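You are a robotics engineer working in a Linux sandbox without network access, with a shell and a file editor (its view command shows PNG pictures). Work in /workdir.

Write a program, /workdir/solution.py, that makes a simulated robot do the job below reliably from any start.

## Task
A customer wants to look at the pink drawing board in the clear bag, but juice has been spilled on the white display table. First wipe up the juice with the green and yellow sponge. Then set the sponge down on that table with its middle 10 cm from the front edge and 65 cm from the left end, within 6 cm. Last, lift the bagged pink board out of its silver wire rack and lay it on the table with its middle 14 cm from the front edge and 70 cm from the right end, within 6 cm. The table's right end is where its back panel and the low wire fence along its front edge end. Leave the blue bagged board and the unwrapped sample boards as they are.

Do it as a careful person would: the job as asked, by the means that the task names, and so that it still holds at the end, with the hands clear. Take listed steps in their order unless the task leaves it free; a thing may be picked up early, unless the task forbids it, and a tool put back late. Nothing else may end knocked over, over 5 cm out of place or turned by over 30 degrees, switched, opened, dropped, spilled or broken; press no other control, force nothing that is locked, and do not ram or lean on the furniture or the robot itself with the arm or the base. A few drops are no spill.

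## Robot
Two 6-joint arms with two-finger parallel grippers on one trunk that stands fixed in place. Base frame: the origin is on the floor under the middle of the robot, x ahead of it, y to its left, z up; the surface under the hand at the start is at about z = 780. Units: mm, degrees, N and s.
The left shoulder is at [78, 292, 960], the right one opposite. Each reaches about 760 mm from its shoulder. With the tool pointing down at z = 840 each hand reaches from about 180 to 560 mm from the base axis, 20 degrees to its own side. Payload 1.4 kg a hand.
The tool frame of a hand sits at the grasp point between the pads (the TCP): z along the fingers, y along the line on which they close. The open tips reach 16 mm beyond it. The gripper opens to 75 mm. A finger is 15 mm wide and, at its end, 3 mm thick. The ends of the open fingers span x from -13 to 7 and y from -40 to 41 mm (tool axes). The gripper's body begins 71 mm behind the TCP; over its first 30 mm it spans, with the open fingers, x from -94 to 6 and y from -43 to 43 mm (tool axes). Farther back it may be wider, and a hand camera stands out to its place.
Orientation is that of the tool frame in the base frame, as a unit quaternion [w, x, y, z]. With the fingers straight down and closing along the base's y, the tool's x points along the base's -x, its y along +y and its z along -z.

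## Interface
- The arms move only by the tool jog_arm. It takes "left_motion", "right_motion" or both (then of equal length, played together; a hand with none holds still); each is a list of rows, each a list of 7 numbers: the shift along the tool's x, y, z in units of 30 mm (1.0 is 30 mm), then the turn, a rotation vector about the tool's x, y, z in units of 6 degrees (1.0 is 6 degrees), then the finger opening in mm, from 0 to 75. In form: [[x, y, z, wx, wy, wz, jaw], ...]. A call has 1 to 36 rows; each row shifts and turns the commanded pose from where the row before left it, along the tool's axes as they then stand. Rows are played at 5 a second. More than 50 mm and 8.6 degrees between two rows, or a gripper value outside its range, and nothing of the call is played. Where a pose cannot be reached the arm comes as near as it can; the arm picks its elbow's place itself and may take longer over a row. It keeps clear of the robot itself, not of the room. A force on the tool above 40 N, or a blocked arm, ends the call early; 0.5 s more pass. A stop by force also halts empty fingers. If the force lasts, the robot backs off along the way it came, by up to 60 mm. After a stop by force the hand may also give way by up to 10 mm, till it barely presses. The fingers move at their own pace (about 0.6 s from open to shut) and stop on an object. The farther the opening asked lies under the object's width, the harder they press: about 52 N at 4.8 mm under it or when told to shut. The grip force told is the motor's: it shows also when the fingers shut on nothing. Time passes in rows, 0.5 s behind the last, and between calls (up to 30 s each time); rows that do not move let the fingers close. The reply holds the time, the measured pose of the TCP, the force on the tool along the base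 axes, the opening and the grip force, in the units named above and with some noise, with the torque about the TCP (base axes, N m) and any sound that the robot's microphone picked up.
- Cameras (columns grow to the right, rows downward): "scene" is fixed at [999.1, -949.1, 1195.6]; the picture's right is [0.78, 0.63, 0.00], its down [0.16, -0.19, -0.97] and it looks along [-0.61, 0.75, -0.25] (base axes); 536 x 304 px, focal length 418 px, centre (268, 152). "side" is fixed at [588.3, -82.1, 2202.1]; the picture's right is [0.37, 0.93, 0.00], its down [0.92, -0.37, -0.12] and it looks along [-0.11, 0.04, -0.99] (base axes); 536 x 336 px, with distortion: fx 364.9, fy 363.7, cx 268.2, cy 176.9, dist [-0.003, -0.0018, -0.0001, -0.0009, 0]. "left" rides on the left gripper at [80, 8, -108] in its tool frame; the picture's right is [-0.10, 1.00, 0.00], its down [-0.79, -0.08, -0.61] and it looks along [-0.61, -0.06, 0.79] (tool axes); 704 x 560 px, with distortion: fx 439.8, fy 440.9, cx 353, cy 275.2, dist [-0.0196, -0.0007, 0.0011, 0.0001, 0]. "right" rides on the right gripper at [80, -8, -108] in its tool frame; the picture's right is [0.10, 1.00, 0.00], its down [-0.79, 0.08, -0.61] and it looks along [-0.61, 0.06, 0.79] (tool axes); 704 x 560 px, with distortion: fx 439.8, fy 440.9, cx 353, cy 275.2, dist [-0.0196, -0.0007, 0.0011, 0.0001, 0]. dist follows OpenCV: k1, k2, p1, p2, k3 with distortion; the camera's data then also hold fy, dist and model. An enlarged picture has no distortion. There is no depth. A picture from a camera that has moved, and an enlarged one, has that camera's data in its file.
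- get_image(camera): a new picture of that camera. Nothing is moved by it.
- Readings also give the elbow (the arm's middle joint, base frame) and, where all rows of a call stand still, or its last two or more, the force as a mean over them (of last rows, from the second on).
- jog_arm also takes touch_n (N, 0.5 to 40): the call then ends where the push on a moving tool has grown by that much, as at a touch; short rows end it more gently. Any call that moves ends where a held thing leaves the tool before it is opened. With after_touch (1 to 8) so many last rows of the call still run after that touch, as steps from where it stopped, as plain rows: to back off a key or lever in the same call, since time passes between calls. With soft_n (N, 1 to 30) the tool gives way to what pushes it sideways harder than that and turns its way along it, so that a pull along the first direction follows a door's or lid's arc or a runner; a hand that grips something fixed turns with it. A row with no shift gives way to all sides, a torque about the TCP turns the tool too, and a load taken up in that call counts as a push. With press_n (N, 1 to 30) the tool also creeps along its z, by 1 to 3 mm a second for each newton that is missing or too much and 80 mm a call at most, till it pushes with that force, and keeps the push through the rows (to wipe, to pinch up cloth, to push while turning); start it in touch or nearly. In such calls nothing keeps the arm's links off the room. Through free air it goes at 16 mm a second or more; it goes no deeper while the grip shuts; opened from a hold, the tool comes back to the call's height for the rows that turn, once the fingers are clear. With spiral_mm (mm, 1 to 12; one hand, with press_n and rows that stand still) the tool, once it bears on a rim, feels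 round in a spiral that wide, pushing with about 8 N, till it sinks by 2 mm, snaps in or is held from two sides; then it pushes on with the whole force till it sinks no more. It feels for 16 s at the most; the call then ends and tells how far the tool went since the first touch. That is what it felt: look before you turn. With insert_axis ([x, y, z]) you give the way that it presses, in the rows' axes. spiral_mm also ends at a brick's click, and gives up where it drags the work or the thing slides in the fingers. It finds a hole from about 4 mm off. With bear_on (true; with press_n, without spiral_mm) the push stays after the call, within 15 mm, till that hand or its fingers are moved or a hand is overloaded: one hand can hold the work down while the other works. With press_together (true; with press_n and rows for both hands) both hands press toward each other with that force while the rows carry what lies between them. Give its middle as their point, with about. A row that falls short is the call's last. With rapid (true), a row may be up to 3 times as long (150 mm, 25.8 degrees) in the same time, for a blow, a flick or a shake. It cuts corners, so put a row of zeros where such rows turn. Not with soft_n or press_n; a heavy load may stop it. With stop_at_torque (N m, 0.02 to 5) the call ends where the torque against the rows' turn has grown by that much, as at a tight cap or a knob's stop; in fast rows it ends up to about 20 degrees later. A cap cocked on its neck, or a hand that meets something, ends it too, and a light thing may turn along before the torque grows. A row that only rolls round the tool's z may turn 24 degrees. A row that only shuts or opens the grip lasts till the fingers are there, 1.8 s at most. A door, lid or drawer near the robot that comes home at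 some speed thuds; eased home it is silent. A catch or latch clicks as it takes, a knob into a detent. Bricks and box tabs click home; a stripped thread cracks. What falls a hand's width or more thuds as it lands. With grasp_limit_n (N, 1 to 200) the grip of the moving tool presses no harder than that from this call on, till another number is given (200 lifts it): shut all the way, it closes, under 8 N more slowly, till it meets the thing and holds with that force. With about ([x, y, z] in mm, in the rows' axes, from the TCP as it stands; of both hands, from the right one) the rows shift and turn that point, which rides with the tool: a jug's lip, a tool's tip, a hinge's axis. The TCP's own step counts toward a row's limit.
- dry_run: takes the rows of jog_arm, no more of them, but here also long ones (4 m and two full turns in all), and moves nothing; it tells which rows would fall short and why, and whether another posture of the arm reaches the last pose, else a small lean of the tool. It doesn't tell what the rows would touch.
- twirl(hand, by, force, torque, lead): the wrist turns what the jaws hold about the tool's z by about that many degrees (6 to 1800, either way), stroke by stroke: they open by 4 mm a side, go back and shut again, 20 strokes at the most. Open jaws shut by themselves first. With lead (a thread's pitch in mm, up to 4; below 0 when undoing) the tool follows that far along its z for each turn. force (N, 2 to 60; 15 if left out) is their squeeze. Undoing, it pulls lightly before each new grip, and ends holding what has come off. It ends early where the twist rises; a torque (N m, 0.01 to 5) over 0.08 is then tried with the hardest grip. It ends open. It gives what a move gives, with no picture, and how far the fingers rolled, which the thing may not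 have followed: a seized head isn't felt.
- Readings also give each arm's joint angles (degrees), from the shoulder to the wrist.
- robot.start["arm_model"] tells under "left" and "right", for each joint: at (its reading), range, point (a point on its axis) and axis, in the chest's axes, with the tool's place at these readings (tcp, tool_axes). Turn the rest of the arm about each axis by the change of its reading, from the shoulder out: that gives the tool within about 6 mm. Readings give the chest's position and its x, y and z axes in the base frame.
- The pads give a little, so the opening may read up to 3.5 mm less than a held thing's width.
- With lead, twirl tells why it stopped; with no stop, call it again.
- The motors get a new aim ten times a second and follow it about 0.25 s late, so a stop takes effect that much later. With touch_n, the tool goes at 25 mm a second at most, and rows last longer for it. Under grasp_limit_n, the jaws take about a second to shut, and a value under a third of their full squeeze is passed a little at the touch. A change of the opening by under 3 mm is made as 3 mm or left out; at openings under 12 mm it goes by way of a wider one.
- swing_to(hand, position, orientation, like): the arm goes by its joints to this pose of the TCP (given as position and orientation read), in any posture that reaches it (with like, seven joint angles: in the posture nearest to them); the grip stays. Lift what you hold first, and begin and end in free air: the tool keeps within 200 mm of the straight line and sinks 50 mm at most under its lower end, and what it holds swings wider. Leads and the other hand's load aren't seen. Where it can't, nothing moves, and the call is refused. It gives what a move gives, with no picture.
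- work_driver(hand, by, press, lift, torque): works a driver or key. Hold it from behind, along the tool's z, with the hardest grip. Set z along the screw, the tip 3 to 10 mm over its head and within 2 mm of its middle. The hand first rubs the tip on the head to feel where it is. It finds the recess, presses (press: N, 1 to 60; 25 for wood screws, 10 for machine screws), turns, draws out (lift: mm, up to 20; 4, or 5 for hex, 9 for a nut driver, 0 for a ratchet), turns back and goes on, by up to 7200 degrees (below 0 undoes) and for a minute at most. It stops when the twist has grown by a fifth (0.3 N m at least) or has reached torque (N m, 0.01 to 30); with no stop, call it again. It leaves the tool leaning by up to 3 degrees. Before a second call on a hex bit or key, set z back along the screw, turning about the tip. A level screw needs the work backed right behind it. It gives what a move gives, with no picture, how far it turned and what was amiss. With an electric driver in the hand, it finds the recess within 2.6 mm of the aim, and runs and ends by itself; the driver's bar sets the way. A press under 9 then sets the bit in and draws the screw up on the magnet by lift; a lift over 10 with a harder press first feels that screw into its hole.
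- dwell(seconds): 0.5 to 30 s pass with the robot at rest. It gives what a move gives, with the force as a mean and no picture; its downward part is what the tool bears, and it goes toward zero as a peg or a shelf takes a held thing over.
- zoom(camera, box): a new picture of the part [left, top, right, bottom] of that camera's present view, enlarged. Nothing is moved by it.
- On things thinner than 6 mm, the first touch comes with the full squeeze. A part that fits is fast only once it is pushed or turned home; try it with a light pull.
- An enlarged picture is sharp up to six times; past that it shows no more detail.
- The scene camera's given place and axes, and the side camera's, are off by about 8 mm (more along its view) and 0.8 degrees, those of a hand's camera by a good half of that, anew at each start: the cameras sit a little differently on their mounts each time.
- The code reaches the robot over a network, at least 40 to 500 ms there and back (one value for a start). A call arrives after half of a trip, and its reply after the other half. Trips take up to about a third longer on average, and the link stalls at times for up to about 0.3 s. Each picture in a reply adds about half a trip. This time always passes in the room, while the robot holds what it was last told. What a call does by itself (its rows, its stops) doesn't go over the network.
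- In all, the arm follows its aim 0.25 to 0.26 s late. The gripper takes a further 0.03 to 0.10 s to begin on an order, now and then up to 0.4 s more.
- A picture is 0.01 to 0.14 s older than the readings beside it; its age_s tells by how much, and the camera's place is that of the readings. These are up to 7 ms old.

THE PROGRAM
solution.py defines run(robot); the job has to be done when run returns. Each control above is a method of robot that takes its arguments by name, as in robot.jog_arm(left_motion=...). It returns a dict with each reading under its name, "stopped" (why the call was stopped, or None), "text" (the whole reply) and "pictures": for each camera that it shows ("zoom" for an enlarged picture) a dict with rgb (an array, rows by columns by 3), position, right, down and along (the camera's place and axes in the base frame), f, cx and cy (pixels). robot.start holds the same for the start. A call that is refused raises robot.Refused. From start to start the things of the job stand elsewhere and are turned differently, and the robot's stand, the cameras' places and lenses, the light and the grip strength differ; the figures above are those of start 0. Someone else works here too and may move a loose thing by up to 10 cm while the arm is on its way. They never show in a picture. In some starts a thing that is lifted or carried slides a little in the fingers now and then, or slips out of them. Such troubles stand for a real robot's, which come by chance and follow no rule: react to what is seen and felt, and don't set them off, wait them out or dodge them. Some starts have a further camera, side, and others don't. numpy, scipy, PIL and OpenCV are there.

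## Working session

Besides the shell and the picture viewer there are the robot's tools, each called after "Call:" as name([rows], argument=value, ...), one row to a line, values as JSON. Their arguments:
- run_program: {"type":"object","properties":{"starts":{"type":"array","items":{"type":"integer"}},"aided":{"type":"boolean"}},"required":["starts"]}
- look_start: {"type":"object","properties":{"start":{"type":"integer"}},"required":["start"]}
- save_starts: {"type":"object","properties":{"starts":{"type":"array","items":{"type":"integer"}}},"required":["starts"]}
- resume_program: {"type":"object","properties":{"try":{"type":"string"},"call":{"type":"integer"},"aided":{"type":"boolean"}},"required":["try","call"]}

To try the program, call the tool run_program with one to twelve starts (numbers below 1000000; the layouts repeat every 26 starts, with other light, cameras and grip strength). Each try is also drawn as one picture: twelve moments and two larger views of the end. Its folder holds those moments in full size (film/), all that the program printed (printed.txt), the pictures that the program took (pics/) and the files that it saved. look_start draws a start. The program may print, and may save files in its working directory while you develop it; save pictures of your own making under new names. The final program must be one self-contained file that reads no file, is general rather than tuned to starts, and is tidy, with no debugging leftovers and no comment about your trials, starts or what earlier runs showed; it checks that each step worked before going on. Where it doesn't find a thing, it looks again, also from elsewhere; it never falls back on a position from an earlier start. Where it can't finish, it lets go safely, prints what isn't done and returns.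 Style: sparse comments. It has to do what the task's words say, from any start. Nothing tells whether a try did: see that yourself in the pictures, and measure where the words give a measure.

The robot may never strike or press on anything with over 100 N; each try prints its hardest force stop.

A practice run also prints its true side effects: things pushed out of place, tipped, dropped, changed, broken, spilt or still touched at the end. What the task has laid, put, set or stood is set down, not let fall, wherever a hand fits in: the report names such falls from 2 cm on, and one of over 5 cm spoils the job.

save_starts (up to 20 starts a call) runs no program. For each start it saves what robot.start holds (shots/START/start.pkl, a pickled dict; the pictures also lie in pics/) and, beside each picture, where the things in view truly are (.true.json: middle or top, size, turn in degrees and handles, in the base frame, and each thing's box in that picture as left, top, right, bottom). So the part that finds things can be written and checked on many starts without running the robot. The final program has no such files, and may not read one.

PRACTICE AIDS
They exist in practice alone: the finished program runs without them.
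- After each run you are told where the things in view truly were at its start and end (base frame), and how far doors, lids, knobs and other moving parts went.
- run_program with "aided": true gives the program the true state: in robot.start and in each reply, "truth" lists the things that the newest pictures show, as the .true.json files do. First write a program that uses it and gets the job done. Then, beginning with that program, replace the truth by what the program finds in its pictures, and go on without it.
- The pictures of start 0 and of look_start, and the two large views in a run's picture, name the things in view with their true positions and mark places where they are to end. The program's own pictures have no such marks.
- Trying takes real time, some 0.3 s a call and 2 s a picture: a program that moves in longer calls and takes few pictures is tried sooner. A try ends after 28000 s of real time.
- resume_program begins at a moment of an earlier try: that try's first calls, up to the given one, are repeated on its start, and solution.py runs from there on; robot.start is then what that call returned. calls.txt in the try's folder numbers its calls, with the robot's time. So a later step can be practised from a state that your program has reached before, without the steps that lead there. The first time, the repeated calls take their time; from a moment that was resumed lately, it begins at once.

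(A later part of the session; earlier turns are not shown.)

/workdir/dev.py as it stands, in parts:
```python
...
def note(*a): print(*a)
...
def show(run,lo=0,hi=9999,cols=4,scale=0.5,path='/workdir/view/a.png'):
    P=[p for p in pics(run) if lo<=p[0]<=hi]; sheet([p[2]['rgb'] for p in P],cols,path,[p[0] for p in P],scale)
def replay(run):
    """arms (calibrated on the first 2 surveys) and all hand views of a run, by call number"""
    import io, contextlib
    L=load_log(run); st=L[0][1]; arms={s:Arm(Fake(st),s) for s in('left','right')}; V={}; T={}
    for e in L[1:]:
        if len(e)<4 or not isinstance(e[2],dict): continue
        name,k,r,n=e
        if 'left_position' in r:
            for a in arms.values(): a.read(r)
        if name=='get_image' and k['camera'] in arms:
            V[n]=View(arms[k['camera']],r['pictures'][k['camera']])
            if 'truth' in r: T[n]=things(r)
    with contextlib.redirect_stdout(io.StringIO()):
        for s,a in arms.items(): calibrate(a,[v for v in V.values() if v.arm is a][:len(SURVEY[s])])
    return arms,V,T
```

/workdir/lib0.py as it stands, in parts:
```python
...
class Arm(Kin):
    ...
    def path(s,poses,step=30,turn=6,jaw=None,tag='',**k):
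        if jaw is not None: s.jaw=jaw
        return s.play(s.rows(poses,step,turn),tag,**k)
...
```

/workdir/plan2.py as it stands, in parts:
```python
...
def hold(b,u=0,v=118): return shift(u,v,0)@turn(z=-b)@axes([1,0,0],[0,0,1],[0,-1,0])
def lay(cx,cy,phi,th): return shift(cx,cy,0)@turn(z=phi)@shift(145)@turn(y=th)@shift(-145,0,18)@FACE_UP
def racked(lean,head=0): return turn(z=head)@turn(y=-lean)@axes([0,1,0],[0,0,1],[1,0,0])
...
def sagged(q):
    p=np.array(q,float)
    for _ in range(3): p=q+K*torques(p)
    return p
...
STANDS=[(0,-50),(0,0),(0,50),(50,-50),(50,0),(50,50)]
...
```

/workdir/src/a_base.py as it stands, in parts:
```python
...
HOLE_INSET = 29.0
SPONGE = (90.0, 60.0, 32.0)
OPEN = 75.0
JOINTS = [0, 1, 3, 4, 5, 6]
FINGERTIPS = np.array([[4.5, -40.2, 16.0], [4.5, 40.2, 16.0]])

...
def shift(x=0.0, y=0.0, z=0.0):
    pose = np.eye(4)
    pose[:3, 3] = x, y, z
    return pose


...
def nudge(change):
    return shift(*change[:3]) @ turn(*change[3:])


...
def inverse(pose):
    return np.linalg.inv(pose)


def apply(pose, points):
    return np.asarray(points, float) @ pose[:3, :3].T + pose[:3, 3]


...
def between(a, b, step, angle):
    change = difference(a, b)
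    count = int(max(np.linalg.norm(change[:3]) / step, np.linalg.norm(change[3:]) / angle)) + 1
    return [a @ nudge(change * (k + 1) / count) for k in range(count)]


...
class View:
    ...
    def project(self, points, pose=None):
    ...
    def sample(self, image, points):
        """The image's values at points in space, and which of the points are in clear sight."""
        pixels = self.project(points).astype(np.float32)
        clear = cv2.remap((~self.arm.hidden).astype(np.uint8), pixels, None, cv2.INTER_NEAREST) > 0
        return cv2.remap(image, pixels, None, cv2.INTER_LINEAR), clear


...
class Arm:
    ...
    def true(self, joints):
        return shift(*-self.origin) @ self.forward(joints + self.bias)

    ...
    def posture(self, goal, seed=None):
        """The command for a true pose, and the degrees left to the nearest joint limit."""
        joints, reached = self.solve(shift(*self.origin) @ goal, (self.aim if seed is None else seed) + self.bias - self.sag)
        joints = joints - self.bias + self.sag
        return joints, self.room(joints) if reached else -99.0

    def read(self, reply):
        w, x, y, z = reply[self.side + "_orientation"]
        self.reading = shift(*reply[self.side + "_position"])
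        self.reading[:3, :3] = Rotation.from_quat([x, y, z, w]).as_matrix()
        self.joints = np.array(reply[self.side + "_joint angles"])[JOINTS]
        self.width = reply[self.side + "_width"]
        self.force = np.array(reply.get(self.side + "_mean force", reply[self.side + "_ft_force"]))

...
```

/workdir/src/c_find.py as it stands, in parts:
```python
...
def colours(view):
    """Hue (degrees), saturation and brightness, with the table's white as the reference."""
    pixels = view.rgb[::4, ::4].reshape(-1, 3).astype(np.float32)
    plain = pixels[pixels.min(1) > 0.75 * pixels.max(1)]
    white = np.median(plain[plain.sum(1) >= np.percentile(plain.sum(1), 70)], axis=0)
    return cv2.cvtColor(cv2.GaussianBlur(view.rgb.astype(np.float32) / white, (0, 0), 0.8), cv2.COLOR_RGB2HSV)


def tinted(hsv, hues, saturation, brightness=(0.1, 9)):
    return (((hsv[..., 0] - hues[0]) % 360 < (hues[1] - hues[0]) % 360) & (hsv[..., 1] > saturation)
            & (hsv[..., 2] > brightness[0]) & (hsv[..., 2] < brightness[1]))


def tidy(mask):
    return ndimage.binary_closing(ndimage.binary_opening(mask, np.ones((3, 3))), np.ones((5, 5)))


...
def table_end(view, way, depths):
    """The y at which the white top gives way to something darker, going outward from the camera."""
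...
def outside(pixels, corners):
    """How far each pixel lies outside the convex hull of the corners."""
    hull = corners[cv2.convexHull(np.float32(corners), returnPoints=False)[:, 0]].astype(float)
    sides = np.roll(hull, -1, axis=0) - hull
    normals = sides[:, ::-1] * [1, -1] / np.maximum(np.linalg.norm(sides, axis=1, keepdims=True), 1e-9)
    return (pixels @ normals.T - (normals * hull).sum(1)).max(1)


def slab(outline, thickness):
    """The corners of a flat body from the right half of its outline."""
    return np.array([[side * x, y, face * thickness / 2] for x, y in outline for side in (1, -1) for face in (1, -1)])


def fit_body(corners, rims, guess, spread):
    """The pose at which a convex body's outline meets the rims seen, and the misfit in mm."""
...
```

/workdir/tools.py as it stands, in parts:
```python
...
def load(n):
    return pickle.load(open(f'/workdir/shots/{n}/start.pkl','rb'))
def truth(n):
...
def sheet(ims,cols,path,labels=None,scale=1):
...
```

```bash
cd /workdir && tail -22 runs/012_start0/dbg.txt | grep -a '^\[' | cut -c1-330; echo; grep -a '^\[' runs/012_start4/dbg.txt | tail -9 | cut -c1-230; echo; sed -n '/left calibrated/,$p' runs/012_start1/dbg.txt | sed "s/'name': 'bagged drawing board', //" | cut -c1-200; python -c "
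from dev import *
show('012_start1',36,999,cols=5,scale=0.5)"
```

```text
[35] phases [ 2.9  0.7 -2.7 -2.5  0.   1.1  0.3] front [394.5  -1.2  10.4]
[35] left calibrated cost 34.2 [  1.3   0.4  -0.   -0.    4.1  -2.4  -5.8   3.3   4.9  -0.2  -0.   -0.2 393.9  -0.5  10. ] tips [-1.3 -0.3 -0.9 -1.1] [(16, 0.8), (23, 1.3), (27, 1.7), (19, 0.7), (16, 1.5), (20, 2.2), (20, 1.4)]
[36] left play 21 {} p [-48.9 169.8 523.1] err [-2.3 -1.2  2.9  0.5 -0.5 -0.1] q [  44.9   -9.8   60.3   80.2  114.7 -109.6] F [ 1.2  1.5 -2.2] w 75.0 
[38] right play 20 {} p [ -21.8 -257.9  420. ] err [ 0.4  2.  -1.2  0.6 -0.2  0.8] q [  34.9  -10.8   85.5   79.5  134.6 -109.8] F [-0.4 -1.4 -0.3] w 75.0 
[40] right play 13 {} p [-265.2 -439.1  509.7] err [-3.4 -1.5  2.5 -0.2 -0.8 -1.2] q [-13.7 -49.6  84.9  74.9 120.4 -75.7] F [ 1.8  1.1 -3.4] w 75.0 
[42]    text ["right hand out of reach, approached as far as the arm can: row 3 (row 3: the arm can't take that pose from this posture; short by 4.0 mm and 2.0 degrees)"]
[42] right play 30 {} p [-247.  -429.7  485.9] err [-119.5  -43.7 -187.6   29.   -69.4 -163. ] q [ -9.  -46.2  83.8  77.7 121.8 -51.4] F [-0.1 -0.3  2.4] w 75.0 out of reach
[42] Traceback (most recent call last):
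[42] cpu 2.304372221

[45] right play 3 {} p [ -94.6 -480.7  279.4] err [-0.7  0.6 -3.7 -0.3 -0.2 -0. ] q [-59.8  -7.8 103.3  62.4  55.9  38.5] F [-1.7  1.9 -0.4] w 75.0 
[46] right play 1 {} p [ -92.6 -479.3  276.9] err [ 0.7  0.6 -0.5 -0.1 -0.1 -0.3] q [-59.2  -7.8 103.8  61.8  56.2  38.8] F [-0.8 -0.7  1.8] w 75.0 
[48] right play 6 {} p [ -48.8 -479.2  222.1] err [ 0.8  1.4 -0.3 -0.3 -0.3 -0.3] q [-51.8  -3.4 112.9  44.1  59.3  46.7] F [-3.1  2.3 -0.1] w 75.0 
[49] right play 2 {} p [ -48.1 -479.2  220.4] err [ 0.8  0.9  1.4 -0.3  0.1 -0.1] q [-51.8  -3.  112.9  44.   59.1  46.7] F [-2.3  2.3 -0.1] w 35.4 
[50]    truth {'name': 'bagged drawing board', 'centre': [417.0, -472.0, 908.0], 'yaw': -90.0, 'tilt': 129, 'foot_top_z': [784.0, 1031.0]}
[51] right play 6 {} p [ -52.3 -478.9  260.7] err [  1.1 -22.5   8.2   4.9   0.1   1.1] q [-50.7  -1.4  99.9  59.1  63.1  47.2] F [-3.4  3.6 -8.6] w 35.4 
[51] unreachable [ -19.6 -450.   451. ] [-45.7   8.5  48.   88.5  58.   55.8] -0.5058715430560028
[51] Traceback (most recent call last):
[51] cpu 2.436786342

[34] left calibrated cost 24.4 [ -0.3   0.9   0.4  -2.9  -0.9   1.9   0.9   4.6  -8.9   0.1   0.2  -0.1 452.9  -6.9   3. ] tips [-0.4 -1.9 -0.9 -1.8] [(16, 0.8), (21, 0.8), (24, 1.8), (22, 1.3), (20, 
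[35] left play 21 {} p [-102.6  162.   529.9] err [ 0.6  0.1 -1.2 -0.3 -0.4 -0.5] q [  44.7  -10.1   59.7   80.1  114.3 -109.8] F [-0.9  0.7  0.6] w 75.1 
[37] right play 20 {} p [ -75.6 -254.4  430.7] err [ 0.7  0.6 -0.6  0.2 -0.5  0.8] q [  34.8  -10.    84.5   80.3  134.4 -109.5] F [-0.3 -3.  -3.3] w 75.1 
[39] right play 13 {} p [-325.7 -441.6  522.7] err [-3.8 -1.5  2.9  0.1 -0.6 -0.8] q [-16.5 -49.8  85.4  73.9 118.  -76.4] F [ 1.6  0.7 -2.3] w 75.1 
[41] right play 30 {} p [ -92.2 -364.4  446.1] err [-1.3 -1.2  1.2  0.  -0.3 -0.3] q [-34.9 -15.2  80.5  79.8  60.3 109.7] F [-0.2  2.8 -3.7] w 75.1 
[42] [-47.7 -13.5  99.1  68.2  62.4  49.3] 19.791417110290794
[43] right play 7 {} p [-129.5 -428.   326.4] err [ 2.   2.  -2.2 -0.5  0.3 -0.1] q [-47.7 -13.7  98.9  68.4  61.8  49.3] F [ 0.2  2.6 -1.3] w 75.1 
[45] right play 3 {} p [ -92.  -431.2  281.3] err [-1.2  3.8 -3.6 -0.7  0.1 -0.2] q [-42.2 -10.4 107.2  54.2  64.6  54.7] F [-1.2 -2.1  3.5] w 75.1 
[46] right play 1 {} p [ -93.1 -430.1  273.6] err [-0.1 -1.8  1.8  0.2  0.1  0.3] q [-41.9 -10.4 108.5  53.6  65.3  55.1] F [-2.3  0.5 -1.7] w 75.1 
[47] right play 1 {} p [ -93.3 -429.9  273.5] err [ 0.1 -2.1  1.7  0.3  0.1  0.3] q [-41.9 -10.4 108.5  53.7  65.3  55.1] F [-0.1  0.2 -0.8] w 75.1 
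[48] right play 1 {} p [ -93.3 -429.9  273.5] err [ 0.1 -2.1  1.7  0.3  0.1  0.3] q [-41.9 -10.4 108.5  53.7  65.3  55.1] F [-1.5  2.  -3.8] w 75.1 
[50] right play 6 {} p [ -49.9 -429.5  225.3] err [ 0.5  2.5 -3.6 -0.6 -0.4 -0.6] q [-36.3  -4.  114.5  38.2  68.2  59.8] F [ 1.2 -3.3  4.4] w 75.1 
[51] right play 2 {} p [ -49.4 -429.5  224.1] err [ 0.5  2.1 -2.3 -0.6 -0.3 -0.3] q [-36.3  -3.8 114.6  38.   68.1  60. ] F [-1.6  0.4  0.8] w 35.5 
[52]    truth {'centre': [467.0, -422.0, 908.0], 'yaw': -90.0, 'tilt': 129, 'foot_top_z': [783.0, 1032.0]}
[53] right play 6 {} p [ -55.7 -428.4  257.2] err [  1.6 -27.3   8.9   5.7   0.5   0.9] q [-35.6  -1.2 101.5  54.5  70.9  59.8] F [-4.1  2.6 -7.7] w 35.1 
[54] right play 9 {} p [ -30.2 -404.4  423. ] err [ -4.4 -27.2  12.3   6.6  -0.3   1.3] q [-30.3   9.5  52.1  85.6  71.5  66.9] F [-3.4  0.  -9.1] w 35.1 
[55]    truth {'centre': [481.0, -396.0, 1105.0], 'yaw': -91.0, 'tilt': 128, 'foot_top_z': [975.0, 1235.0]}
[56] right play 20 {} p [ -49.7 -207.3  470. ] err [47.5 -3.9  5.2  1.2 10.6 -2.7] q [ 20.2 -10.2  71.1  58.2 104.4  10.3] F [ 1.7 -0.5 -2.2] w 35.1 
[57]    truth {'centre': [491.0, -205.0, 1182.0], 'yaw': -1.0, 'tilt': 92, 'foot_top_z': [911.0, 1452.0]}
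[57] [ 58.5  27.1  95.4   4.8 142.9 -60.6] 35.07178347521403
[58] right play 20 {} p [-17.4  37.1 208. ] err [-2.3 29.3  3.9 -6.2 -2.3 -3.2] q [ 58.4  27.8  96.   10.  137.7 -58.8] F [ 2.1  4.1 -2.7] w 35.1 
[59]    truth {'centre': [540.0, 25.0, 932.0], 'yaw': 92.0, 'tilt': 26, 'foot_top_z': [838.0, 1026.0]}
[59]    truth {'name': 'header card', 'centre': [517.0, 275.0, 906.0], 'moves': 'turns', 'axis': [-0.9, 0.0, 0.44], 'pivot': [536.0, 242.0, 912.0], 'now': 18.7, 'shut_open': [0.0, 90.0]}
[60] right play 7 {} p [ -4.4  42.5 123.4] err [-7.6 13.9  1.4 -3.2 -3.   0.1] q [ 57.5  38.7 102.8 -13.  137.9 -59.9] F [-0.5  0.3  0.2] w 35.1 
[61]    truth {'centre': [555.0, 36.0, 853.0], 'yaw': 91.0, 'tilt': 23, 'foot_top_z': [780.0, 926.0]}
[62] right play 6 {} p [-7.4 41.9 93. ] err [-7.1 -3.2 -0.5 -0.5 -1.6  0.8] q [ 58.7  46.2 105.8 -31.2 143.3 -65. ] F [-0.3  0.6  0.4] w 35.1 
[63]    truth {'centre': [558.0, 32.0, 837.0], 'yaw': 90.0, 'tilt': 16, 'foot_top_z': [780.0, 894.0]}
[64] right play 2 {'grasp_limit_n': 6} p [-7.7 41.4 91.7] err [-6.5 -1.9 -0.4 -0.6 -1.6  0.7] q [ 58.7  46.3 105.9 -31.2 143.3 -65. ] F [-0.4 -0.   0.6] w 35.5 
[65]    truth {'centre': [557.0, 32.0, 836.0], 'yaw': 90.0, 'tilt': 16, 'foot_top_z': [780.0, 893.0]}
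[66] right play 4 {} p [-13.1  37.7  72. ] err [-2.9 -7.3 -0.3  0.7 -0.6  0.7] q [ 59.1  48.7 106.1 -31.7 144.2 -63.1] F [-0.9 -1.4  0.7] w 38.1 
[67]    truth {'centre': [554.0, 29.0, 826.0], 'yaw': 91.0, 'tilt': 11, 'foot_top_z': [780.0, 872.0]}
[68] right play 3 {} p [-18.1  35.4  57.5] err [ -0.6 -15.5  -3.2   2.4   0.6   0.8] q [ 59.4  49.7 104.9 -26.6 144.4 -58.9] F [-0.8 -2.5  1. ] w 41.8 
[69]    truth {'centre': [551.0, 27.0, 819.0], 'yaw': 91.0, 'tilt': 8, 'foot_top_z': [780.0, 857.0]}
[70] right play 3 {} p [-20.9  36.2  44.9] err [ -1.3 -25.1  -5.4   4.2   1.1   2.8] q [ 59.5  50.7 103.2 -22.1 143.8 -53.8] F [-0.8 -2.   3.8] w 45.9 
[71]    truth {'centre': [551.0, 27.0, 814.0], 'yaw': 90.0, 'tilt': 4, 'foot_top_z': [777.0, 851.0]}
[72] right play 2 {} p [-23.6  38.2  34.4] err [ -3.4 -14.5  -3.2   1.6  -0.2   1.4] q [ 59.5  51.  103.2 -20.1 141.2 -53.4] F [-0.4 -0.8  2.9] w 74.7 
[73]    truth {'centre': [549.0, 26.0, 813.0], 'yaw': 91.0, 'tilt': 4, 'foot_top_z': [778.0, 848.0]}
[74] right play 6 {} p [-53.7  34.3  40. ] err [ 0.5 -4.4 -1.4  1.8  0.4 -0. ] q [ 58.9  43.8  96.   15.7 126.8 -39.9] F [-1.1 -3.6 -0.5] w 74.7 
[75]    truth {'centre': [549.0, 25.0, 813.0], 'yaw': 91.0, 'tilt': 4, 'foot_top_z': [778.0, 847.0]}
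[76] right play 3 {} p [-72.9  33.3  66.9] err [ 1.5  4.1  0.9 -0.2  0.8 -0.8] q [ 58.6  40.1  89.8  33.1 119.  -36.8] F [-1.9 -5.1 -0.1] w 74.7 
[77] right play 2 {} p [-71.9  34.8  67.7] err [ 0.   2.9  0.8 -0.2  0.3 -0.4] q [ 58.5  40.   89.7  32.8 118.7 -36.7] F [ 0.9  2.5 -1.1] w 0.0 
[78]    truth {'centre': [549.0, 26.0, 813.0], 'yaw': 91.0, 'tilt': 4, 'foot_top_z': [778.0, 848.0]}
[79] right play 3 {} p [-73.4  37.2  37.8] err [-2.3 -5.8 -5.4  0.3 -0.6  0.1] q [ 58.8  42.8  92.6  26.1 118.7 -36.5] F [0.5 0.1 1.3] w 0.0 
[80] right play 1 {} p [-75.7  33.5  28.9] err [ 1.4  1.2  0.5 -0.2  0.3  0.1] q [ 58.8  43.8  92.9  26.  118.8 -35.9] F [-1.5 -1.9  1.8] w 0.0 
[82] right play 9 {} p [-35.8  31.6  24.9] err [ 3.2 10.1 -0.9 -0.7  0.9 -0.2] q [ 54.4  48.2  85.7  27.4 117.3 -40.5] F [-5.9 -4.9  1. ] w 0.0 
[83]    truth {'centre': [564.0, 28.0, 813.0], 'yaw': 92.0, 'tilt': 4, 'foot_top_z': [778.0, 847.0]}
[83]    truth {'name': 'header card', 'centre': [544.0, 280.0, 819.0], 'moves': 'turns', 'axis': [-1.0, -0.04, 0.01], 'pivot': [560.0, 246.0, 824.0], 'now': 11.2, 'shut_open': [0.0, 90.0]}
[84] right play 5 {} p [-50.9  33.  134.1] err [ 1.8  9.9 12.5 -1.3  0.8 -0.3] q [ 55.9  37.5  77.6  47.3 117.3 -38.8] F [ 0.8 -0.7 -2.7] w 0.0 
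[85]    truth {'centre': [564.0, 28.0, 813.0], 'yaw': 93.0, 'tilt': 4, 'foot_top_z': [778.0, 847.0]}
[85] cpu 2.933674066
```

View /workdir/view/a.png

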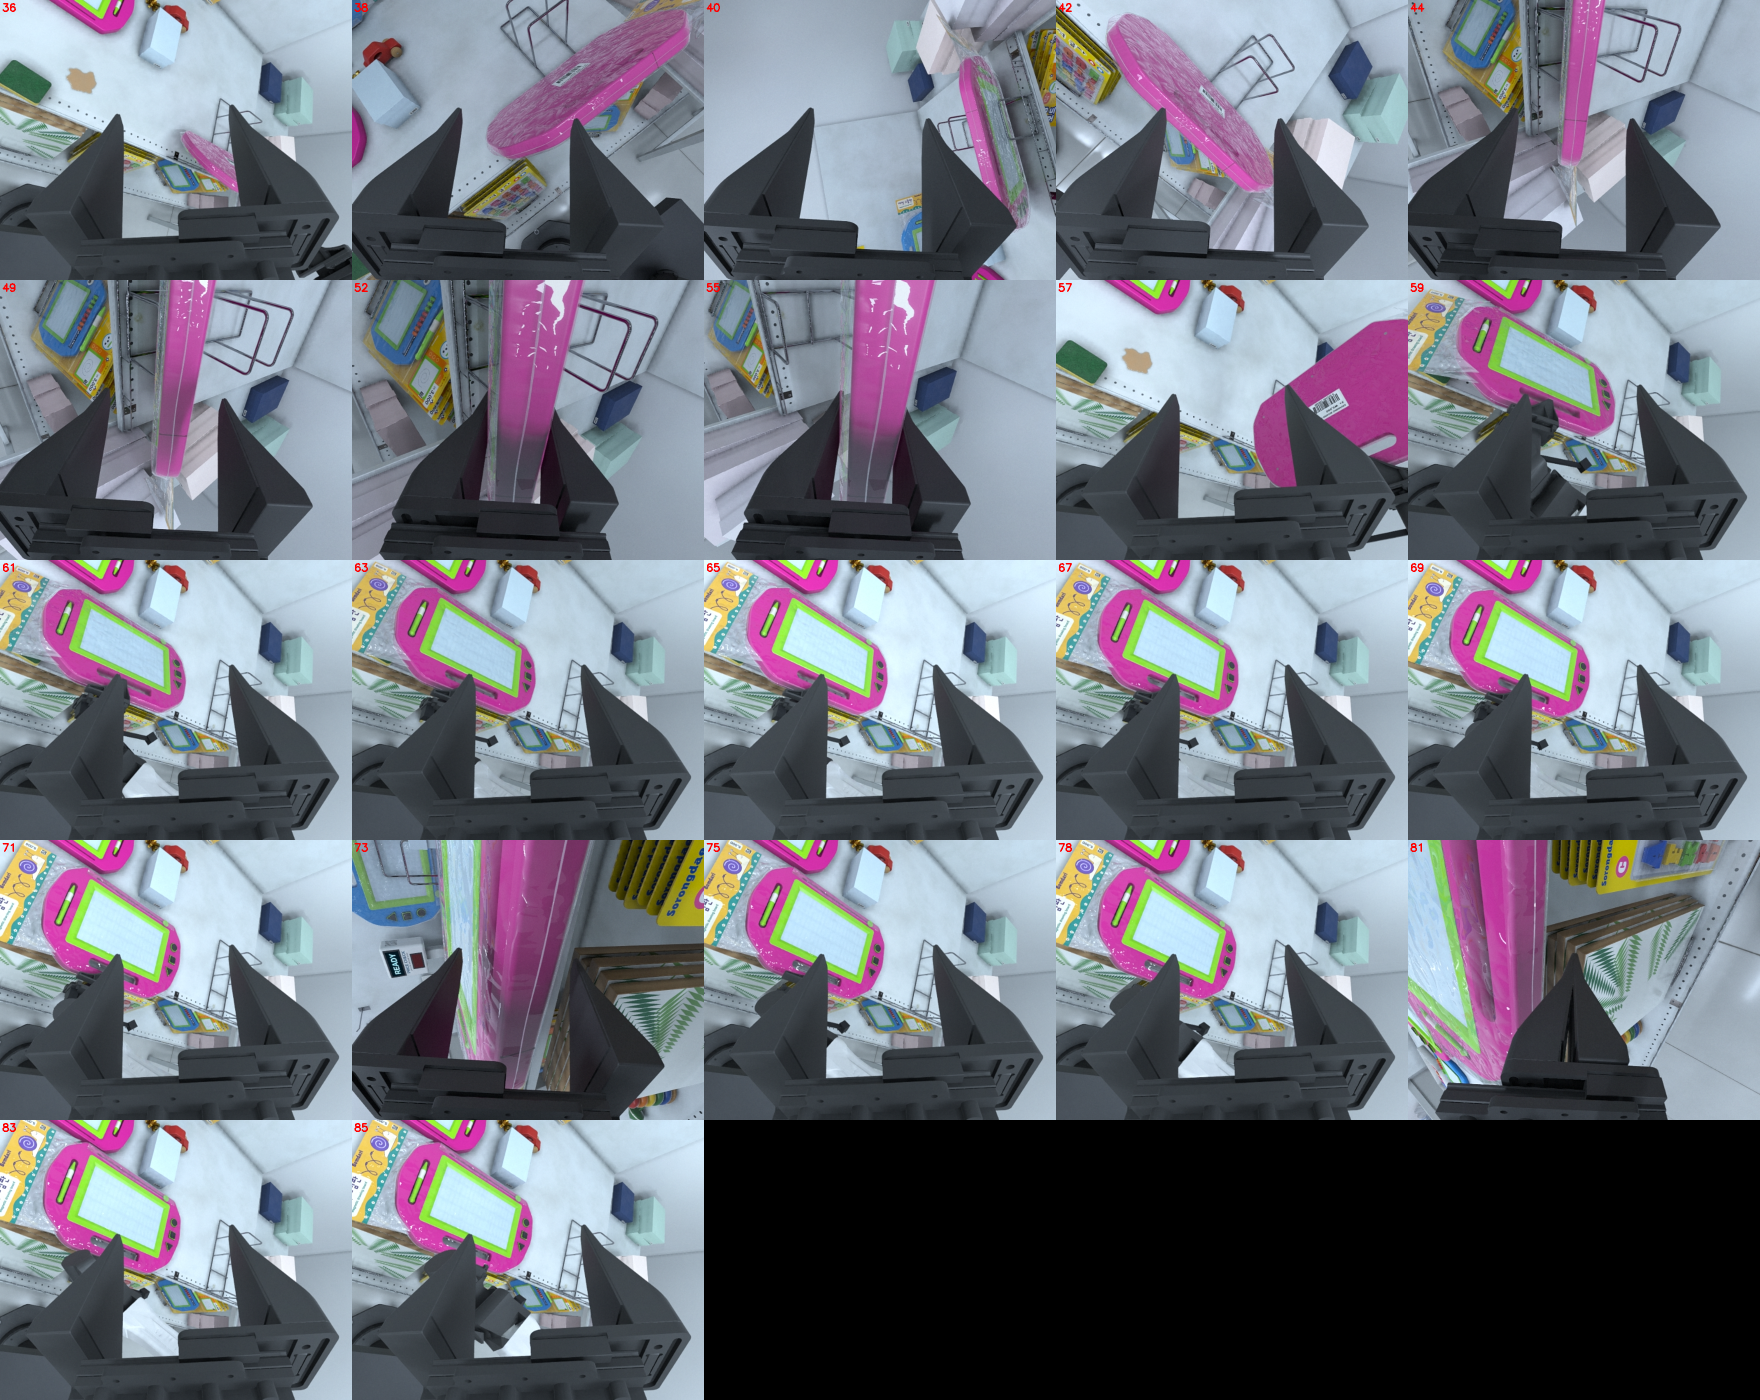

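```bash
cd /workdir && python - <<'E'
import re
s=open('src/a_base.py').read()
s=s.replace('''SPONGE = (90.0, 60.0, 32.0)
''','''SPONGE = (90.0, 60.0, 32.0)
BOARD = (458.0, 291.0, 36.0)
BOARD_OUTLINE = [(115, 145), (190, 95), (215, 50), (225, -10), (218, -75), (200, -115), (165, -145)]
''')
open('src/a_base.py','w').write(s)
open('src/c_find.py','a').write('''

def find_board(views, guesses, spread):
    """The board's pose (x along its length, y to its handle, z out of its back), or None."""
    corners = slab(BOARD_OUTLINE, BOARD[2])
    masks = [tidy(tinted(colours(view), (300, 352), 0.25)) for view in views]
    guesses = np.array(guesses)
    pose = guesses[np.argmax(sum(contrast(view, mask, guesses) for view, mask in zip(views, masks)))]
    for gate in (35, 12):
        rims = [(view, rim_near(view, mask, apply(pose, corners), gate)) for view, mask in zip(views, masks)]
        rims = [(view, pixels) for view, pixels in rims if len(pixels) >= 30]
        if len(rims) < len(views):
            return None
        pose, misfit = fit_body(corners, rims, pose, np.array(spread, float))
    score = contrast(views[0], masks[0], pose[None])[0]
    note('board', pose[:3, 3], 'axes', pose[:3, 0] * 57.3, pose[:3, 2] * 57.3, 'misfit', round(misfit, 1), 'score', round(score, 2))  #DBG
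    return pose if misfit < 4 and score > 0.4 else None


def contrast(view, mask, poses):
    """For each pose, how much more of the mask lies just inside the board's outline than just outside."""
    ring = np.array(BOARD_OUTLINE + [(-x, y) for x, y in BOARD_OUTLINE[::-1]], float)
    ring = np.vstack(np.linspace(ring, np.roll(ring, 1, axis=0), 3, endpoint=False))
    score = 0
    for sign, margin in ((1, -15), (-1, 35)):
        points = np.c_[ring * (1 + 2 * margin / np.array(BOARD[:2])), np.zeros(len(ring))]
        values, clear = view.sample(mask.astype(np.float32), points @ poses[:, :3, :3].transpose(0, 2, 1) + poses[:, None, :3, 3])
        score = score + sign * (values * clear).mean(1)
    return score


def rim_near(view, mask, body, gate):
    """Pixels on the mask's outer edges that lie within some millimetres of a body's outline."""
    contours = cv2.findContours(mask.astype(np.uint8), cv2.RETR_EXTERNAL, cv2.CHAIN_APPROX_NONE)[0]
    pixels = np.vstack([np.zeros((0, 1, 2), int), *contours])[:, 0]
    free = ndimage.binary_erosion(~view.arm.hidden, iterations=4)[pixels[:, 1], pixels[:, 0]]
    scale = np.linalg.norm(view.pose[:3, 3] - body.mean(0)) / view.focal[0]
    pixels = pixels[free & (np.abs(outside(pixels, view.project(body))) * scale < gate)].astype(float)
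    return pixels[::len(pixels) // 150 + 1]
''')
E
cat >> dev.py <<'E'
def overlay(v,pose=None,mask=None,corners=None):
    im=v.rgb.copy()
    if mask is not None: cv2.drawContours(im,cv2.findContours(mask.astype('u1'),cv2.RETR_LIST,cv2.CHAIN_APPROX_NONE)[0],-1,(0,255,0),1)
    if pose is not None:
        P=v.project(apply(pose,slab(BOARD_OUTLINE,36) if corners is None else corners))
        cv2.polylines(im,[cv2.convexHull(np.round(P).astype('i4'))],True,(0,0,255),1)
    return im
E
cat > /tmp/b1.py <<'E'
import sys; sys.path.insert(0,'/workdir')
from plan2 import *
ims=[]
G=[shift(x,y,145*np.cos(np.radians(l))+18*np.sin(np.radians(l)))@racked(l) for x in range(-40,150,15) for y in range(-620,-200,20) for l in (15,25,35,45)]
for run in ('012_start1','012_start4','012_start0'):
    arms,V,T=replay(run); ns=[n for n in V if n>35 and V[n].arm.side=='right'][:5]; print(run,ns,[T[n].get('bagged drawing board',{}).get('centre') for n in ns][:1])
    t=time.time()
    for sel in ([0],[2],[0,2],[2,3],[2,4],[0,2,3]):
        if max(sel)>=len(ns): continue
        vs=[V[ns[k]] for k in sel]; print(sel,end=' ')
        p=find_board(vs,G if len(sel)==1 else [p],[30,30,30,10,10,10])
    print(time.time()-t)
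    ims+=[overlay(V[n],p,tidy(tinted(colours(V[n]),(300,352),0.25))) for n in (ns[:1]+ns[2:4])]
sheet(ims,3,'view/a.png',None,0.8)
E
python /tmp/b1.py
```

```text
012_start1 [38, 40, 42, 44, 49] [[468.0, -422.0, 908.0]]
[0] board [  31.1 -422.3  125.5] axes [ 0.  57.3 -0.3] [46.3  0.1 33.8] misfit 1.5 score 0.64
[2] board [  31.6 -423.6  122.6] axes [ 0.3 57.3 -0.7] [46.8  0.2 33. ] misfit 2.2 score 0.6
[0, 2] board [  31.5 -423.4  123.8] axes [ 0.3 57.3 -0.6] [46.4  0.1 33.6] misfit 2.2 score 0.61
[2, 3] board [  34.4 -421.9  114.9] axes [ 0.5 57.3 -1.2] [46.5  0.3 33.5] misfit 4.7 score 0.6
[2, 4] Traceback (most recent call last):
  File "/tmp/b1.py", line 11, in <module>
    p=find_board(vs,G if len(sel)==1 else [p],[30,30,30,10,10,10])
  File "src", line 501, in find_board
  File "src", line 501, in <genexpr>
  File "src", line 520, in contrast
IndexError: too many indices for array: array is 1-dimensional, but 3 were indexed
```

```bash
cd /workdir && cat > /tmp/b2.py <<'E'
import sys; sys.path.insert(0,'/workdir')
from plan2 import *
ims=[]
for run,front in (('012_start1',445),('012_start4',395)):
    arms,V,T=replay(run); ns=[n for n in V if n>34 and V[n].arm.side=='right'][:5]; t=T[ns[0]]['bagged drawing board']; print(ns,t,arms['right'].origin,arms['right'].bias,arms['right'].mount)
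    B=shift(*(np.array(t['centre'])-[front,0,780]))@racked(t['tilt']-90,t['yaw']+90)
    ims+=[overlay(V[n],B,tidy(tinted(colours(V[n]),(300,352),0.25))) for n in (ns[:1]+ns[2:4])]
sheet(ims,3,'view/a.png',None,0.9)
E
python /tmp/b2.py
```

```text
[38, 40, 42, 44, 49] {'name': 'bagged drawing board', 'centre': [468.0, -422.0, 908.0], 'size': [458.0, 291.0, 36.0], 'yaw': -90.0, 'tilt': 128, 'foot_top_z': [782.0, 1033.0]} [453.9   0.  772.9] [ 0.7  0.8  0.  -2.7  0.8  0.4] [ 6.8  0.  -3.4 -0.1  0.6 -0.5]
[38, 40, 42, 44, 47] {'name': 'bagged drawing board', 'centre': [418.0, -472.0, 908.0], 'size': [458.0, 291.0, 36.0], 'yaw': -90.0, 'tilt': 128, 'foot_top_z': [782.0, 1033.0]} [394.7   0.  773.8] [ 1.2 -0.   1.3 -1.7  2.3 -0.5] [-1.  -2.1 10.1  0.2  0.3 -0.3]
```

View /workdir/view/a.png

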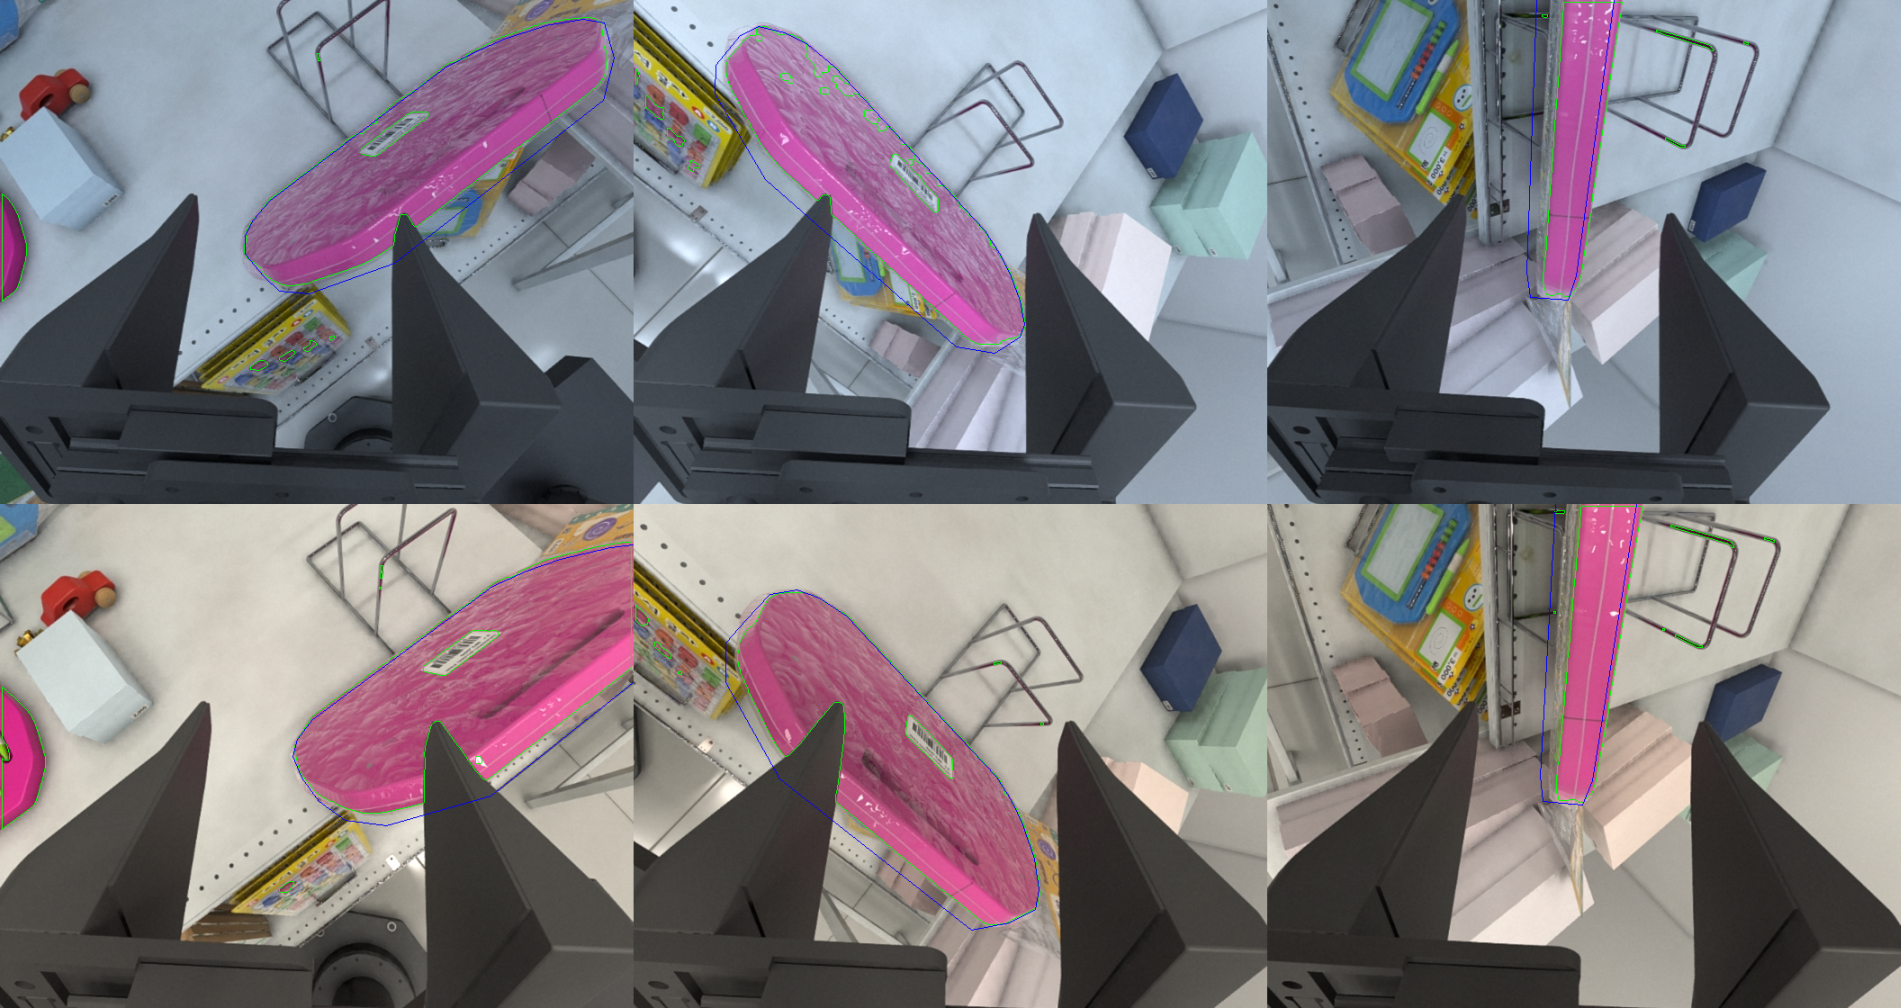

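```bash
cd /workdir && cat > /tmp/b3.py <<'E'
import sys; sys.path.insert(0,'/workdir')
from plan2 import *
data=[]
def model(p):
    o=np.reshape(p[:14],(7,2)); return slab(o,p[14])+[0,0,p[15]]
p0=np.r_[np.ravel(BOARD_OUTLINE),25,5.5]
for run,front in (('012_start1',445),('012_start4',395),('012_start0',395),('011',395)):
    arms,V,T=replay(run); ns=[n for n in V if n>34 and V[n].arm.side=='right'][:5]; t=T[ns[0]]['bagged drawing board']
    B=shift(*(np.array(t['centre'])-[front,0,780]))@racked(38.2)
    vs=[V[n] for n in ns if n not in(40,)]
    rims=[(v,rim_near(v,tidy(tinted(colours(v),(300,352),0.25)),apply(B,model(p0)),12)) for v in vs]
    data.append((B,[r for r in rims if len(r[1])>30]))
    if run=='012_start1':
        for n,B in((57,None),(59,lay(0,0,2,26)),(63,lay(0,0,0,16))):
            t=T[n]['bagged drawing board']
            if B is None: continue
            B[:3,3]=np.array(t['centre'])-[front,0,780]; v=V[n]
            data.append((B,[(v,rim_near(v,tidy(tinted(colours(v),(300,352),0.25)),apply(B,model(p0)),12))]))
def res(x):
    out=[(x[:14]-p0[:14])/6]
    for k,(B,rims) in enumerate(data):
        d=x[16+6*k:22+6*k]; out.append(d/[1,1,1,.3,.3,.3]); body=apply(B@nudge(d),model(x))
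        for v,px in rims: out.append((outside(px,v.project(body))+0.5)*np.linalg.norm(v.pose[:3,3]-B[:3,3])/440/2)
    return np.concatenate(out)
f=least_squares(res,np.r_[p0,np.zeros(6*len(data))],loss='soft_l1',max_nfev=30)
print(f.x[:14].reshape(7,2).round().tolist(),f.x[14:16]); print(f.x[16:].reshape(-1,6)); print(np.percentile(np.abs(f.fun)*2,[50,70,90]))
E
python /tmp/b3.py
```

```text
[[125.0, 142.0], [191.0, 91.0], [209.0, 57.0], [225.0, -15.0], [216.0, -79.0], [203.0, -104.0], [168.0, -139.0]] [27.7  6.2]
[[-0.1 -0.5  1.1  0.8  0.1  0. ]
 [ 1.6  1.4 -6.6 -1.6  2.   0.7]
 [ 0.7  0.8 -6.4 -0.4 -0.4  0.8]
 [-1.8 -0.3  2.  -0.1  0.1  0. ]
 [ 1.2  0.2  2.6 -0.   0.3 -0.5]
 [ 3.1 -2.1 -0.8  0.5 -0.2  0.1]]
[0.7 1.2 2.8]
```

```bash
cd /workdir && python - <<'E'
s=open('src/a_base.py').read()
s=s.replace("[(115, 145), (190, 95), (215, 50), (225, -10), (218, -75), (200, -115), (165, -145)]","[(125, 142), (191, 91), (209, 57), (225, -15), (216, -79), (203, -104), (168, -139)]\nBOARD_SHELL = 27.0")
open('src/a_base.py','w').write(s)
s=open('src/c_find.py').read()
s=s.replace("corners = slab(BOARD_OUTLINE, BOARD[2])","corners = slab(BOARD_OUTLINE, BOARD_SHELL) + [0, 0, (BOARD[2] - BOARD_SHELL) / 2]")
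open('src/c_find.py','w').write(s)
E
sed -i 's/slab(BOARD_OUTLINE,36) if/slab(BOARD_OUTLINE,27)+[0,0,4.5] if/' dev.py; python /tmp/b1.py; cat > /tmp/s3.py <<'E'
import sys; sys.path.insert(0,'/workdir')
from plan2 import *
def check(steps,mids):
    worst={}; room=99; lift={}
    for dx,dy in STANDS:
      for oy in (-20,0,60):
        R.origin=np.array([395+dx,dy,780.]); R.bias[:]=0; g=shift(23,-422+oy,128)@racked(38)@H
        q,r=R.posture(g,np.array([-20,0,100,40,90,85.])); last=g; Q=[]
        for k,(d,lean) in enumerate(steps):
            goal=shift(*(g[:3,3]+d))@racked(lean)@hold(0,0,0)
            for p in between(last,goal,20,4):
                q,r=R.posture(p,q); room=min(room,r)
                if k: Q.append(q)
            last=goal
        q5,r5=R.posture(shift(z=130)@lay(85,25,0,20)@H,np.array([45,30,100,-30,90,-90.]))
        W=[q]+[np.array(m,float) for m in mids]+[q5]
        for out,qs in((lift,Q),(worst,[x for a,b in zip(W,W[1:]) for x in np.linspace(a,b,12)])):
            for f in qs:
                for k,v in clear(R.true(sagged(f))@inverse(H),dx,dy).items(): out[k]=min(out.get(k,999),v)
    print(steps,mids,'room',round(room,1),'\n  lift',{k:int(v) for k,v in lift.items() if v<60},'\n  swing',{k:int(v) for k,v in worst.items() if v<70})
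m=[(20,-12,70,50,105,10)]
check([((10,0,60),38),((20,20,170),44),((20,30,230),58)],m)
check([((10,0,60),38),((15,20,160),44),((10,30,220),58)],m)
check([((10,0,60),38),((15,20,160),44),((0,30,230),62)],m)
check([((10,0,60),38),((15,20,180),46)],[(-25,-12,72,55,80,70)]+m)
check([((10,0,60),38),((15,20,180),46)],[(-20,-15,70,55,85,65)]+m)
E
python /tmp/s3.py
```

```text
012_start1 [38, 40, 42, 44, 49] [[468.0, -422.0, 908.0]]
[0] board [  25.4 -420.2  130.8] axes [ 0.  57.3 -0.6] [45.1  0.4 35.3] misfit 0.9 score 0.62
[2] board [  25.7 -421.9  127.5] axes [ 0.4 57.3 -0.7] [45.6  0.1 34.6] misfit 1.6 score 0.67
[0, 2] board [  25.9 -421.7  128.9] axes [ 0.3 57.3 -0.9] [45.3  0.3 35.1] misfit 1.7 score 0.62
[2, 3] board [  24.6 -422.1  128. ] axes [ 0.  57.3  0.3] [45.9 -0.2 34.2] misfit 1.0 score 0.67
[2, 4] board [  24.9 -422.4  129.2] axes [ 0.2 57.3 -0.2] [45.8  0.  34.4] misfit 0.8 score 0.67
[0, 2, 3] board [  25.5 -422.2  130. ] axes [-0.1 57.3  0. ] [45.3  0.1 35.1] misfit 1.4 score 0.62
0.542841911315918
012_start4 [38, 40, 42, 44, 47] [[418.0, -472.0, 908.0]]
[0] board [  25.7 -473.3  129.8] axes [ 0.4 57.3 -0.9] [44.5  0.2 36.1] misfit 0.5 score 0.48
[2] board [  25.7 -474.1  129. ] axes [ 0.2 57.3 -0.3] [45.1  0.  35.3] misfit 0.8 score 0.7
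[0, 2] board [  25.8 -474.1  130. ] axes [-0.  57.3 -0.1] [44.8  0.1 35.7] misfit 1.4 score 0.48
[2, 3] board [  25.4 -474.1  129.5] axes [ 0.1 57.3  0. ] [45.3 -0.1 35.1] misfit 0.6 score 0.68
[2, 4] board [  26.  -473.9  130.3] axes [ 0.1 57.3 -0.3] [45.1  0.1 35.4] misfit 0.9 score 0.73
[0, 2, 3] board [  25.7 -474.1  130.8] axes [-0.1 57.3  0.2] [44.9  0.  35.6] misfit 1.2 score 0.48
0.4940218925476074
012_start0 [39, 41] [[418.0, -422.0, 908.0]]
[0] board [  26.7 -419.   129.5] axes [ 0.1 57.3 -0.6] [44.7  0.3 35.8] misfit 0.7 score 0.64
0.052876949310302734
[((10, 0, 60), 38), ((20, 20, 170), 44), ((20, 30, 230), 58)] [(20, -12, 70, 50, 105, 10)] room 12.8 
  lift {'btable': 37, 'bhoop1': 37, 'bhoop2': 29, 'bfence': 40, 'bstack': 35, 'htable': 8, 'hhoop1': 36, 'hfence': 0, 'hstack': 0} 
  swing {'btable': 60, 'bgift': 53, 'bhoop2': 56, 'htable': 27, 'hhoop2': 62, 'hstack': 0}
[((10, 0, 60), 38), ((15, 20, 160), 44), ((10, 30, 220), 58)] [(20, -12, 70, 50, 105, 10)] room 15.0 
  lift {'btable': 35, 'bhoop1': 36, 'bhoop2': 29, 'bfence': 38, 'bstack': 35, 'htable': 8, 'hhoop1': 34, 'hfence': 0, 'hstack': 0} 
  swing {'btable': 60, 'bgift': 53, 'bhoop2': 54, 'htable': 27, 'hhoop2': 60, 'hstack': 0}
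[((10, 0, 60), 38), ((15, 20, 160), 44), ((0, 30, 230), 62)] [(20, -12, 70, 50, 105, 10)] room 15.0 
  lift {'btable': 35, 'bhoop1': 36, 'bhoop2': 30, 'bfence': 38, 'bstack': 35, 'htable': 8, 'hhoop1': 34, 'hfence': 0, 'hstack': 0} 
  swing {'btable': 60, 'bgift': 53, 'bhoop2': 68, 'htable': 27, 'hstack': 0}
[((10, 0, 60), 38), ((15, 20, 180), 46)] [(-25, -12, 72, 55, 80, 70), (20, -12, 70, 50, 105, 10)] room 12.5 
  lift {'btable': 36, 'bhoop1': 36, 'bhoop2': 33, 'bfence': 39, 'bstack': 34, 'htable': 8, 'hhoop1': 37, 'hfence': 0, 'hstack': 0} 
  swing {'btable': 60, 'bgift': 53, 'bhoop2': 31, 'bstack': 57, 'htable': 27, 'hhoop1': 37, 'hfence': 61, 'hstack': 0}
[((10, 0, 60), 38), ((15, 20, 180), 46)] [(-20, -15, 70, 55, 85, 65), (20, -12, 70, 50, 105, 10)] room 12.5 
  lift {'btable': 36, 'bhoop1': 36, 'bhoop2': 33, 'bfence': 39, 'bstack': 34, 'htable': 8, 'hhoop1': 37, 'hfence': 0, 'hstack': 0} 
  swing {'btable': 60, 'bgift': 53, 'bhoop2': 32, 'bstack': 57, 'htable': 27, 'hhoop1': 37, 'hfence': 61, 'hstack': 0}
```

```bash
cd /workdir && cat > /tmp/t1.py <<'E'
import sys; sys.path.insert(0,'/workdir')
from plan2 import *
for n in sorted(int(d.split('/')[-1]) for d in glob.glob('shots/*')):
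    s=pickle.load(open(f'shots/{n}/start.pkl','rb')); print(n,np.round(s['left_position']),np.round(s['right_position']),end=' | ' if n%2==0 else '\n')
print()
for run,dy in(('009',0),('011',0),('012_start0',0),('012_start1',0),('012_start4',-50)):
    arms,V,T=replay(run)
    for side,way,dep,t in(('left',1,(45,200),1100),('right',-1,(400,740),-700)):
        out=[]
        for n,v in [(n,v) for n,v in V.items() if v.arm.side==side][:12]:
            e=table_end(v,way,dep); out.append('%d:%s'%(n,None if e is None else round(e-t-dy)))
        print(run,side,' '.join(out))
E
python /tmp/t1.py 2>&1 | grep -v Warn
```

```text
0 [ 283.  180. 1017.] [ 498. -299.  878.] | 1 [ 232.  494. 1016.] [ 260.  -79. 1018.]
2 [ 226.  499. 1016.] [ 268.  -42. 1017.] | 3 [ 310.  244. 1018.] [ 485. -197.  888.]
4 [ 246.  479. 1017.] [ 262.  -74. 1018.] | 5 [ 221.  503. 1016.] [ 499. -297.  875.]
7 [ 197.  521. 1018.] [ 486. -196.  888.]
8 [ 228.  498. 1018.] [ 264.  -63. 1018.] | 9 [ 203.  509. 1018.] [ 486. -197.  886.]
10 [ 321.  231. 1018.] [ 263.  -69. 1019.] | 11 [ 195.  521. 1017.] [ 485. -196.  888.]
12 [ 200.  517. 1019.] [ 486. -196.  888.] | 14 [ 244.  482. 1016.] [ 254. -102. 1019.] | 15 [ 229.  497. 1018.] [ 259.  -80. 1018.]
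16 [ 243.  485. 1017.] [ 266.  -60. 1018.] | 17 [ 220.  498. 1016.] [ 270.  -54. 1019.]
18 [ 331.  255. 1018.] [ 499. -299.  878.] | 19 [ 240.  488. 1018.] [ 258.  -95. 1018.]
20 [ 205.  517. 1017.] [ 237. -463. 1035.] | 21 [ 239.  484. 1017.] [ 254. -100. 1018.]
23 [ 334.  283. 1019.] [ 271.  -41. 1017.]
24 [ 248.  480. 1017.] [ 255.  -96. 1019.] | 25 [ 232.  498. 1017.] [ 261.  -77. 1018.]
26 [ 220.  509. 1017.] [ 265.  -66. 1018.] | 27 [ 232.  494. 1016.] [ 257.  -90. 1018.]
32 [ 309.  292. 1018.] [ 484. -192.  888.] | 
009 left 24:9 26:4 28:None 30:None 32:-729 34:-746 36:-729 38:None 42:None 44:-643 47:None 49:None
009 right 6:11 8:None 10:None 12:None 14:None 16:None 18:None 20:None 70:None 77:None 84:None
011 left 23:6 25:5 27:None 29:None 31:-730 33:-750 35:-725 61:-762 63:-718 65:None
011 right 6:6 8:None 10:None 12:None 14:None 16:None 18:None 20:None 38:13 40:14 42:12 44:13
012_start0 left 23:7 25:5 27:None 29:None 31:-730 33:-746 35:-727 37:-730
012_start0 right 6:9 8:None 10:None 12:None 14:None 16:None 18:None 20:None 39:None 41:7
012_start1 left 22:-3 24:-3 26:None 28:None 30:-978 32:None 34:None 36:None 57:None 59:-830 61:-820 63:-824
012_start1 right 5:2 7:None 9:None 11:None 13:None 15:None 17:None 19:None 38:None 40:-4 42:4 44:7
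012_start4 left 22:1 24:1 26:None 28:-866 30:-861 32:None 34:None 36:None
012_start4 right 5:-1 7:None 9:None 11:None 13:None 15:614 17:None 19:None 38:None 40:-4 42:2 44:4
```

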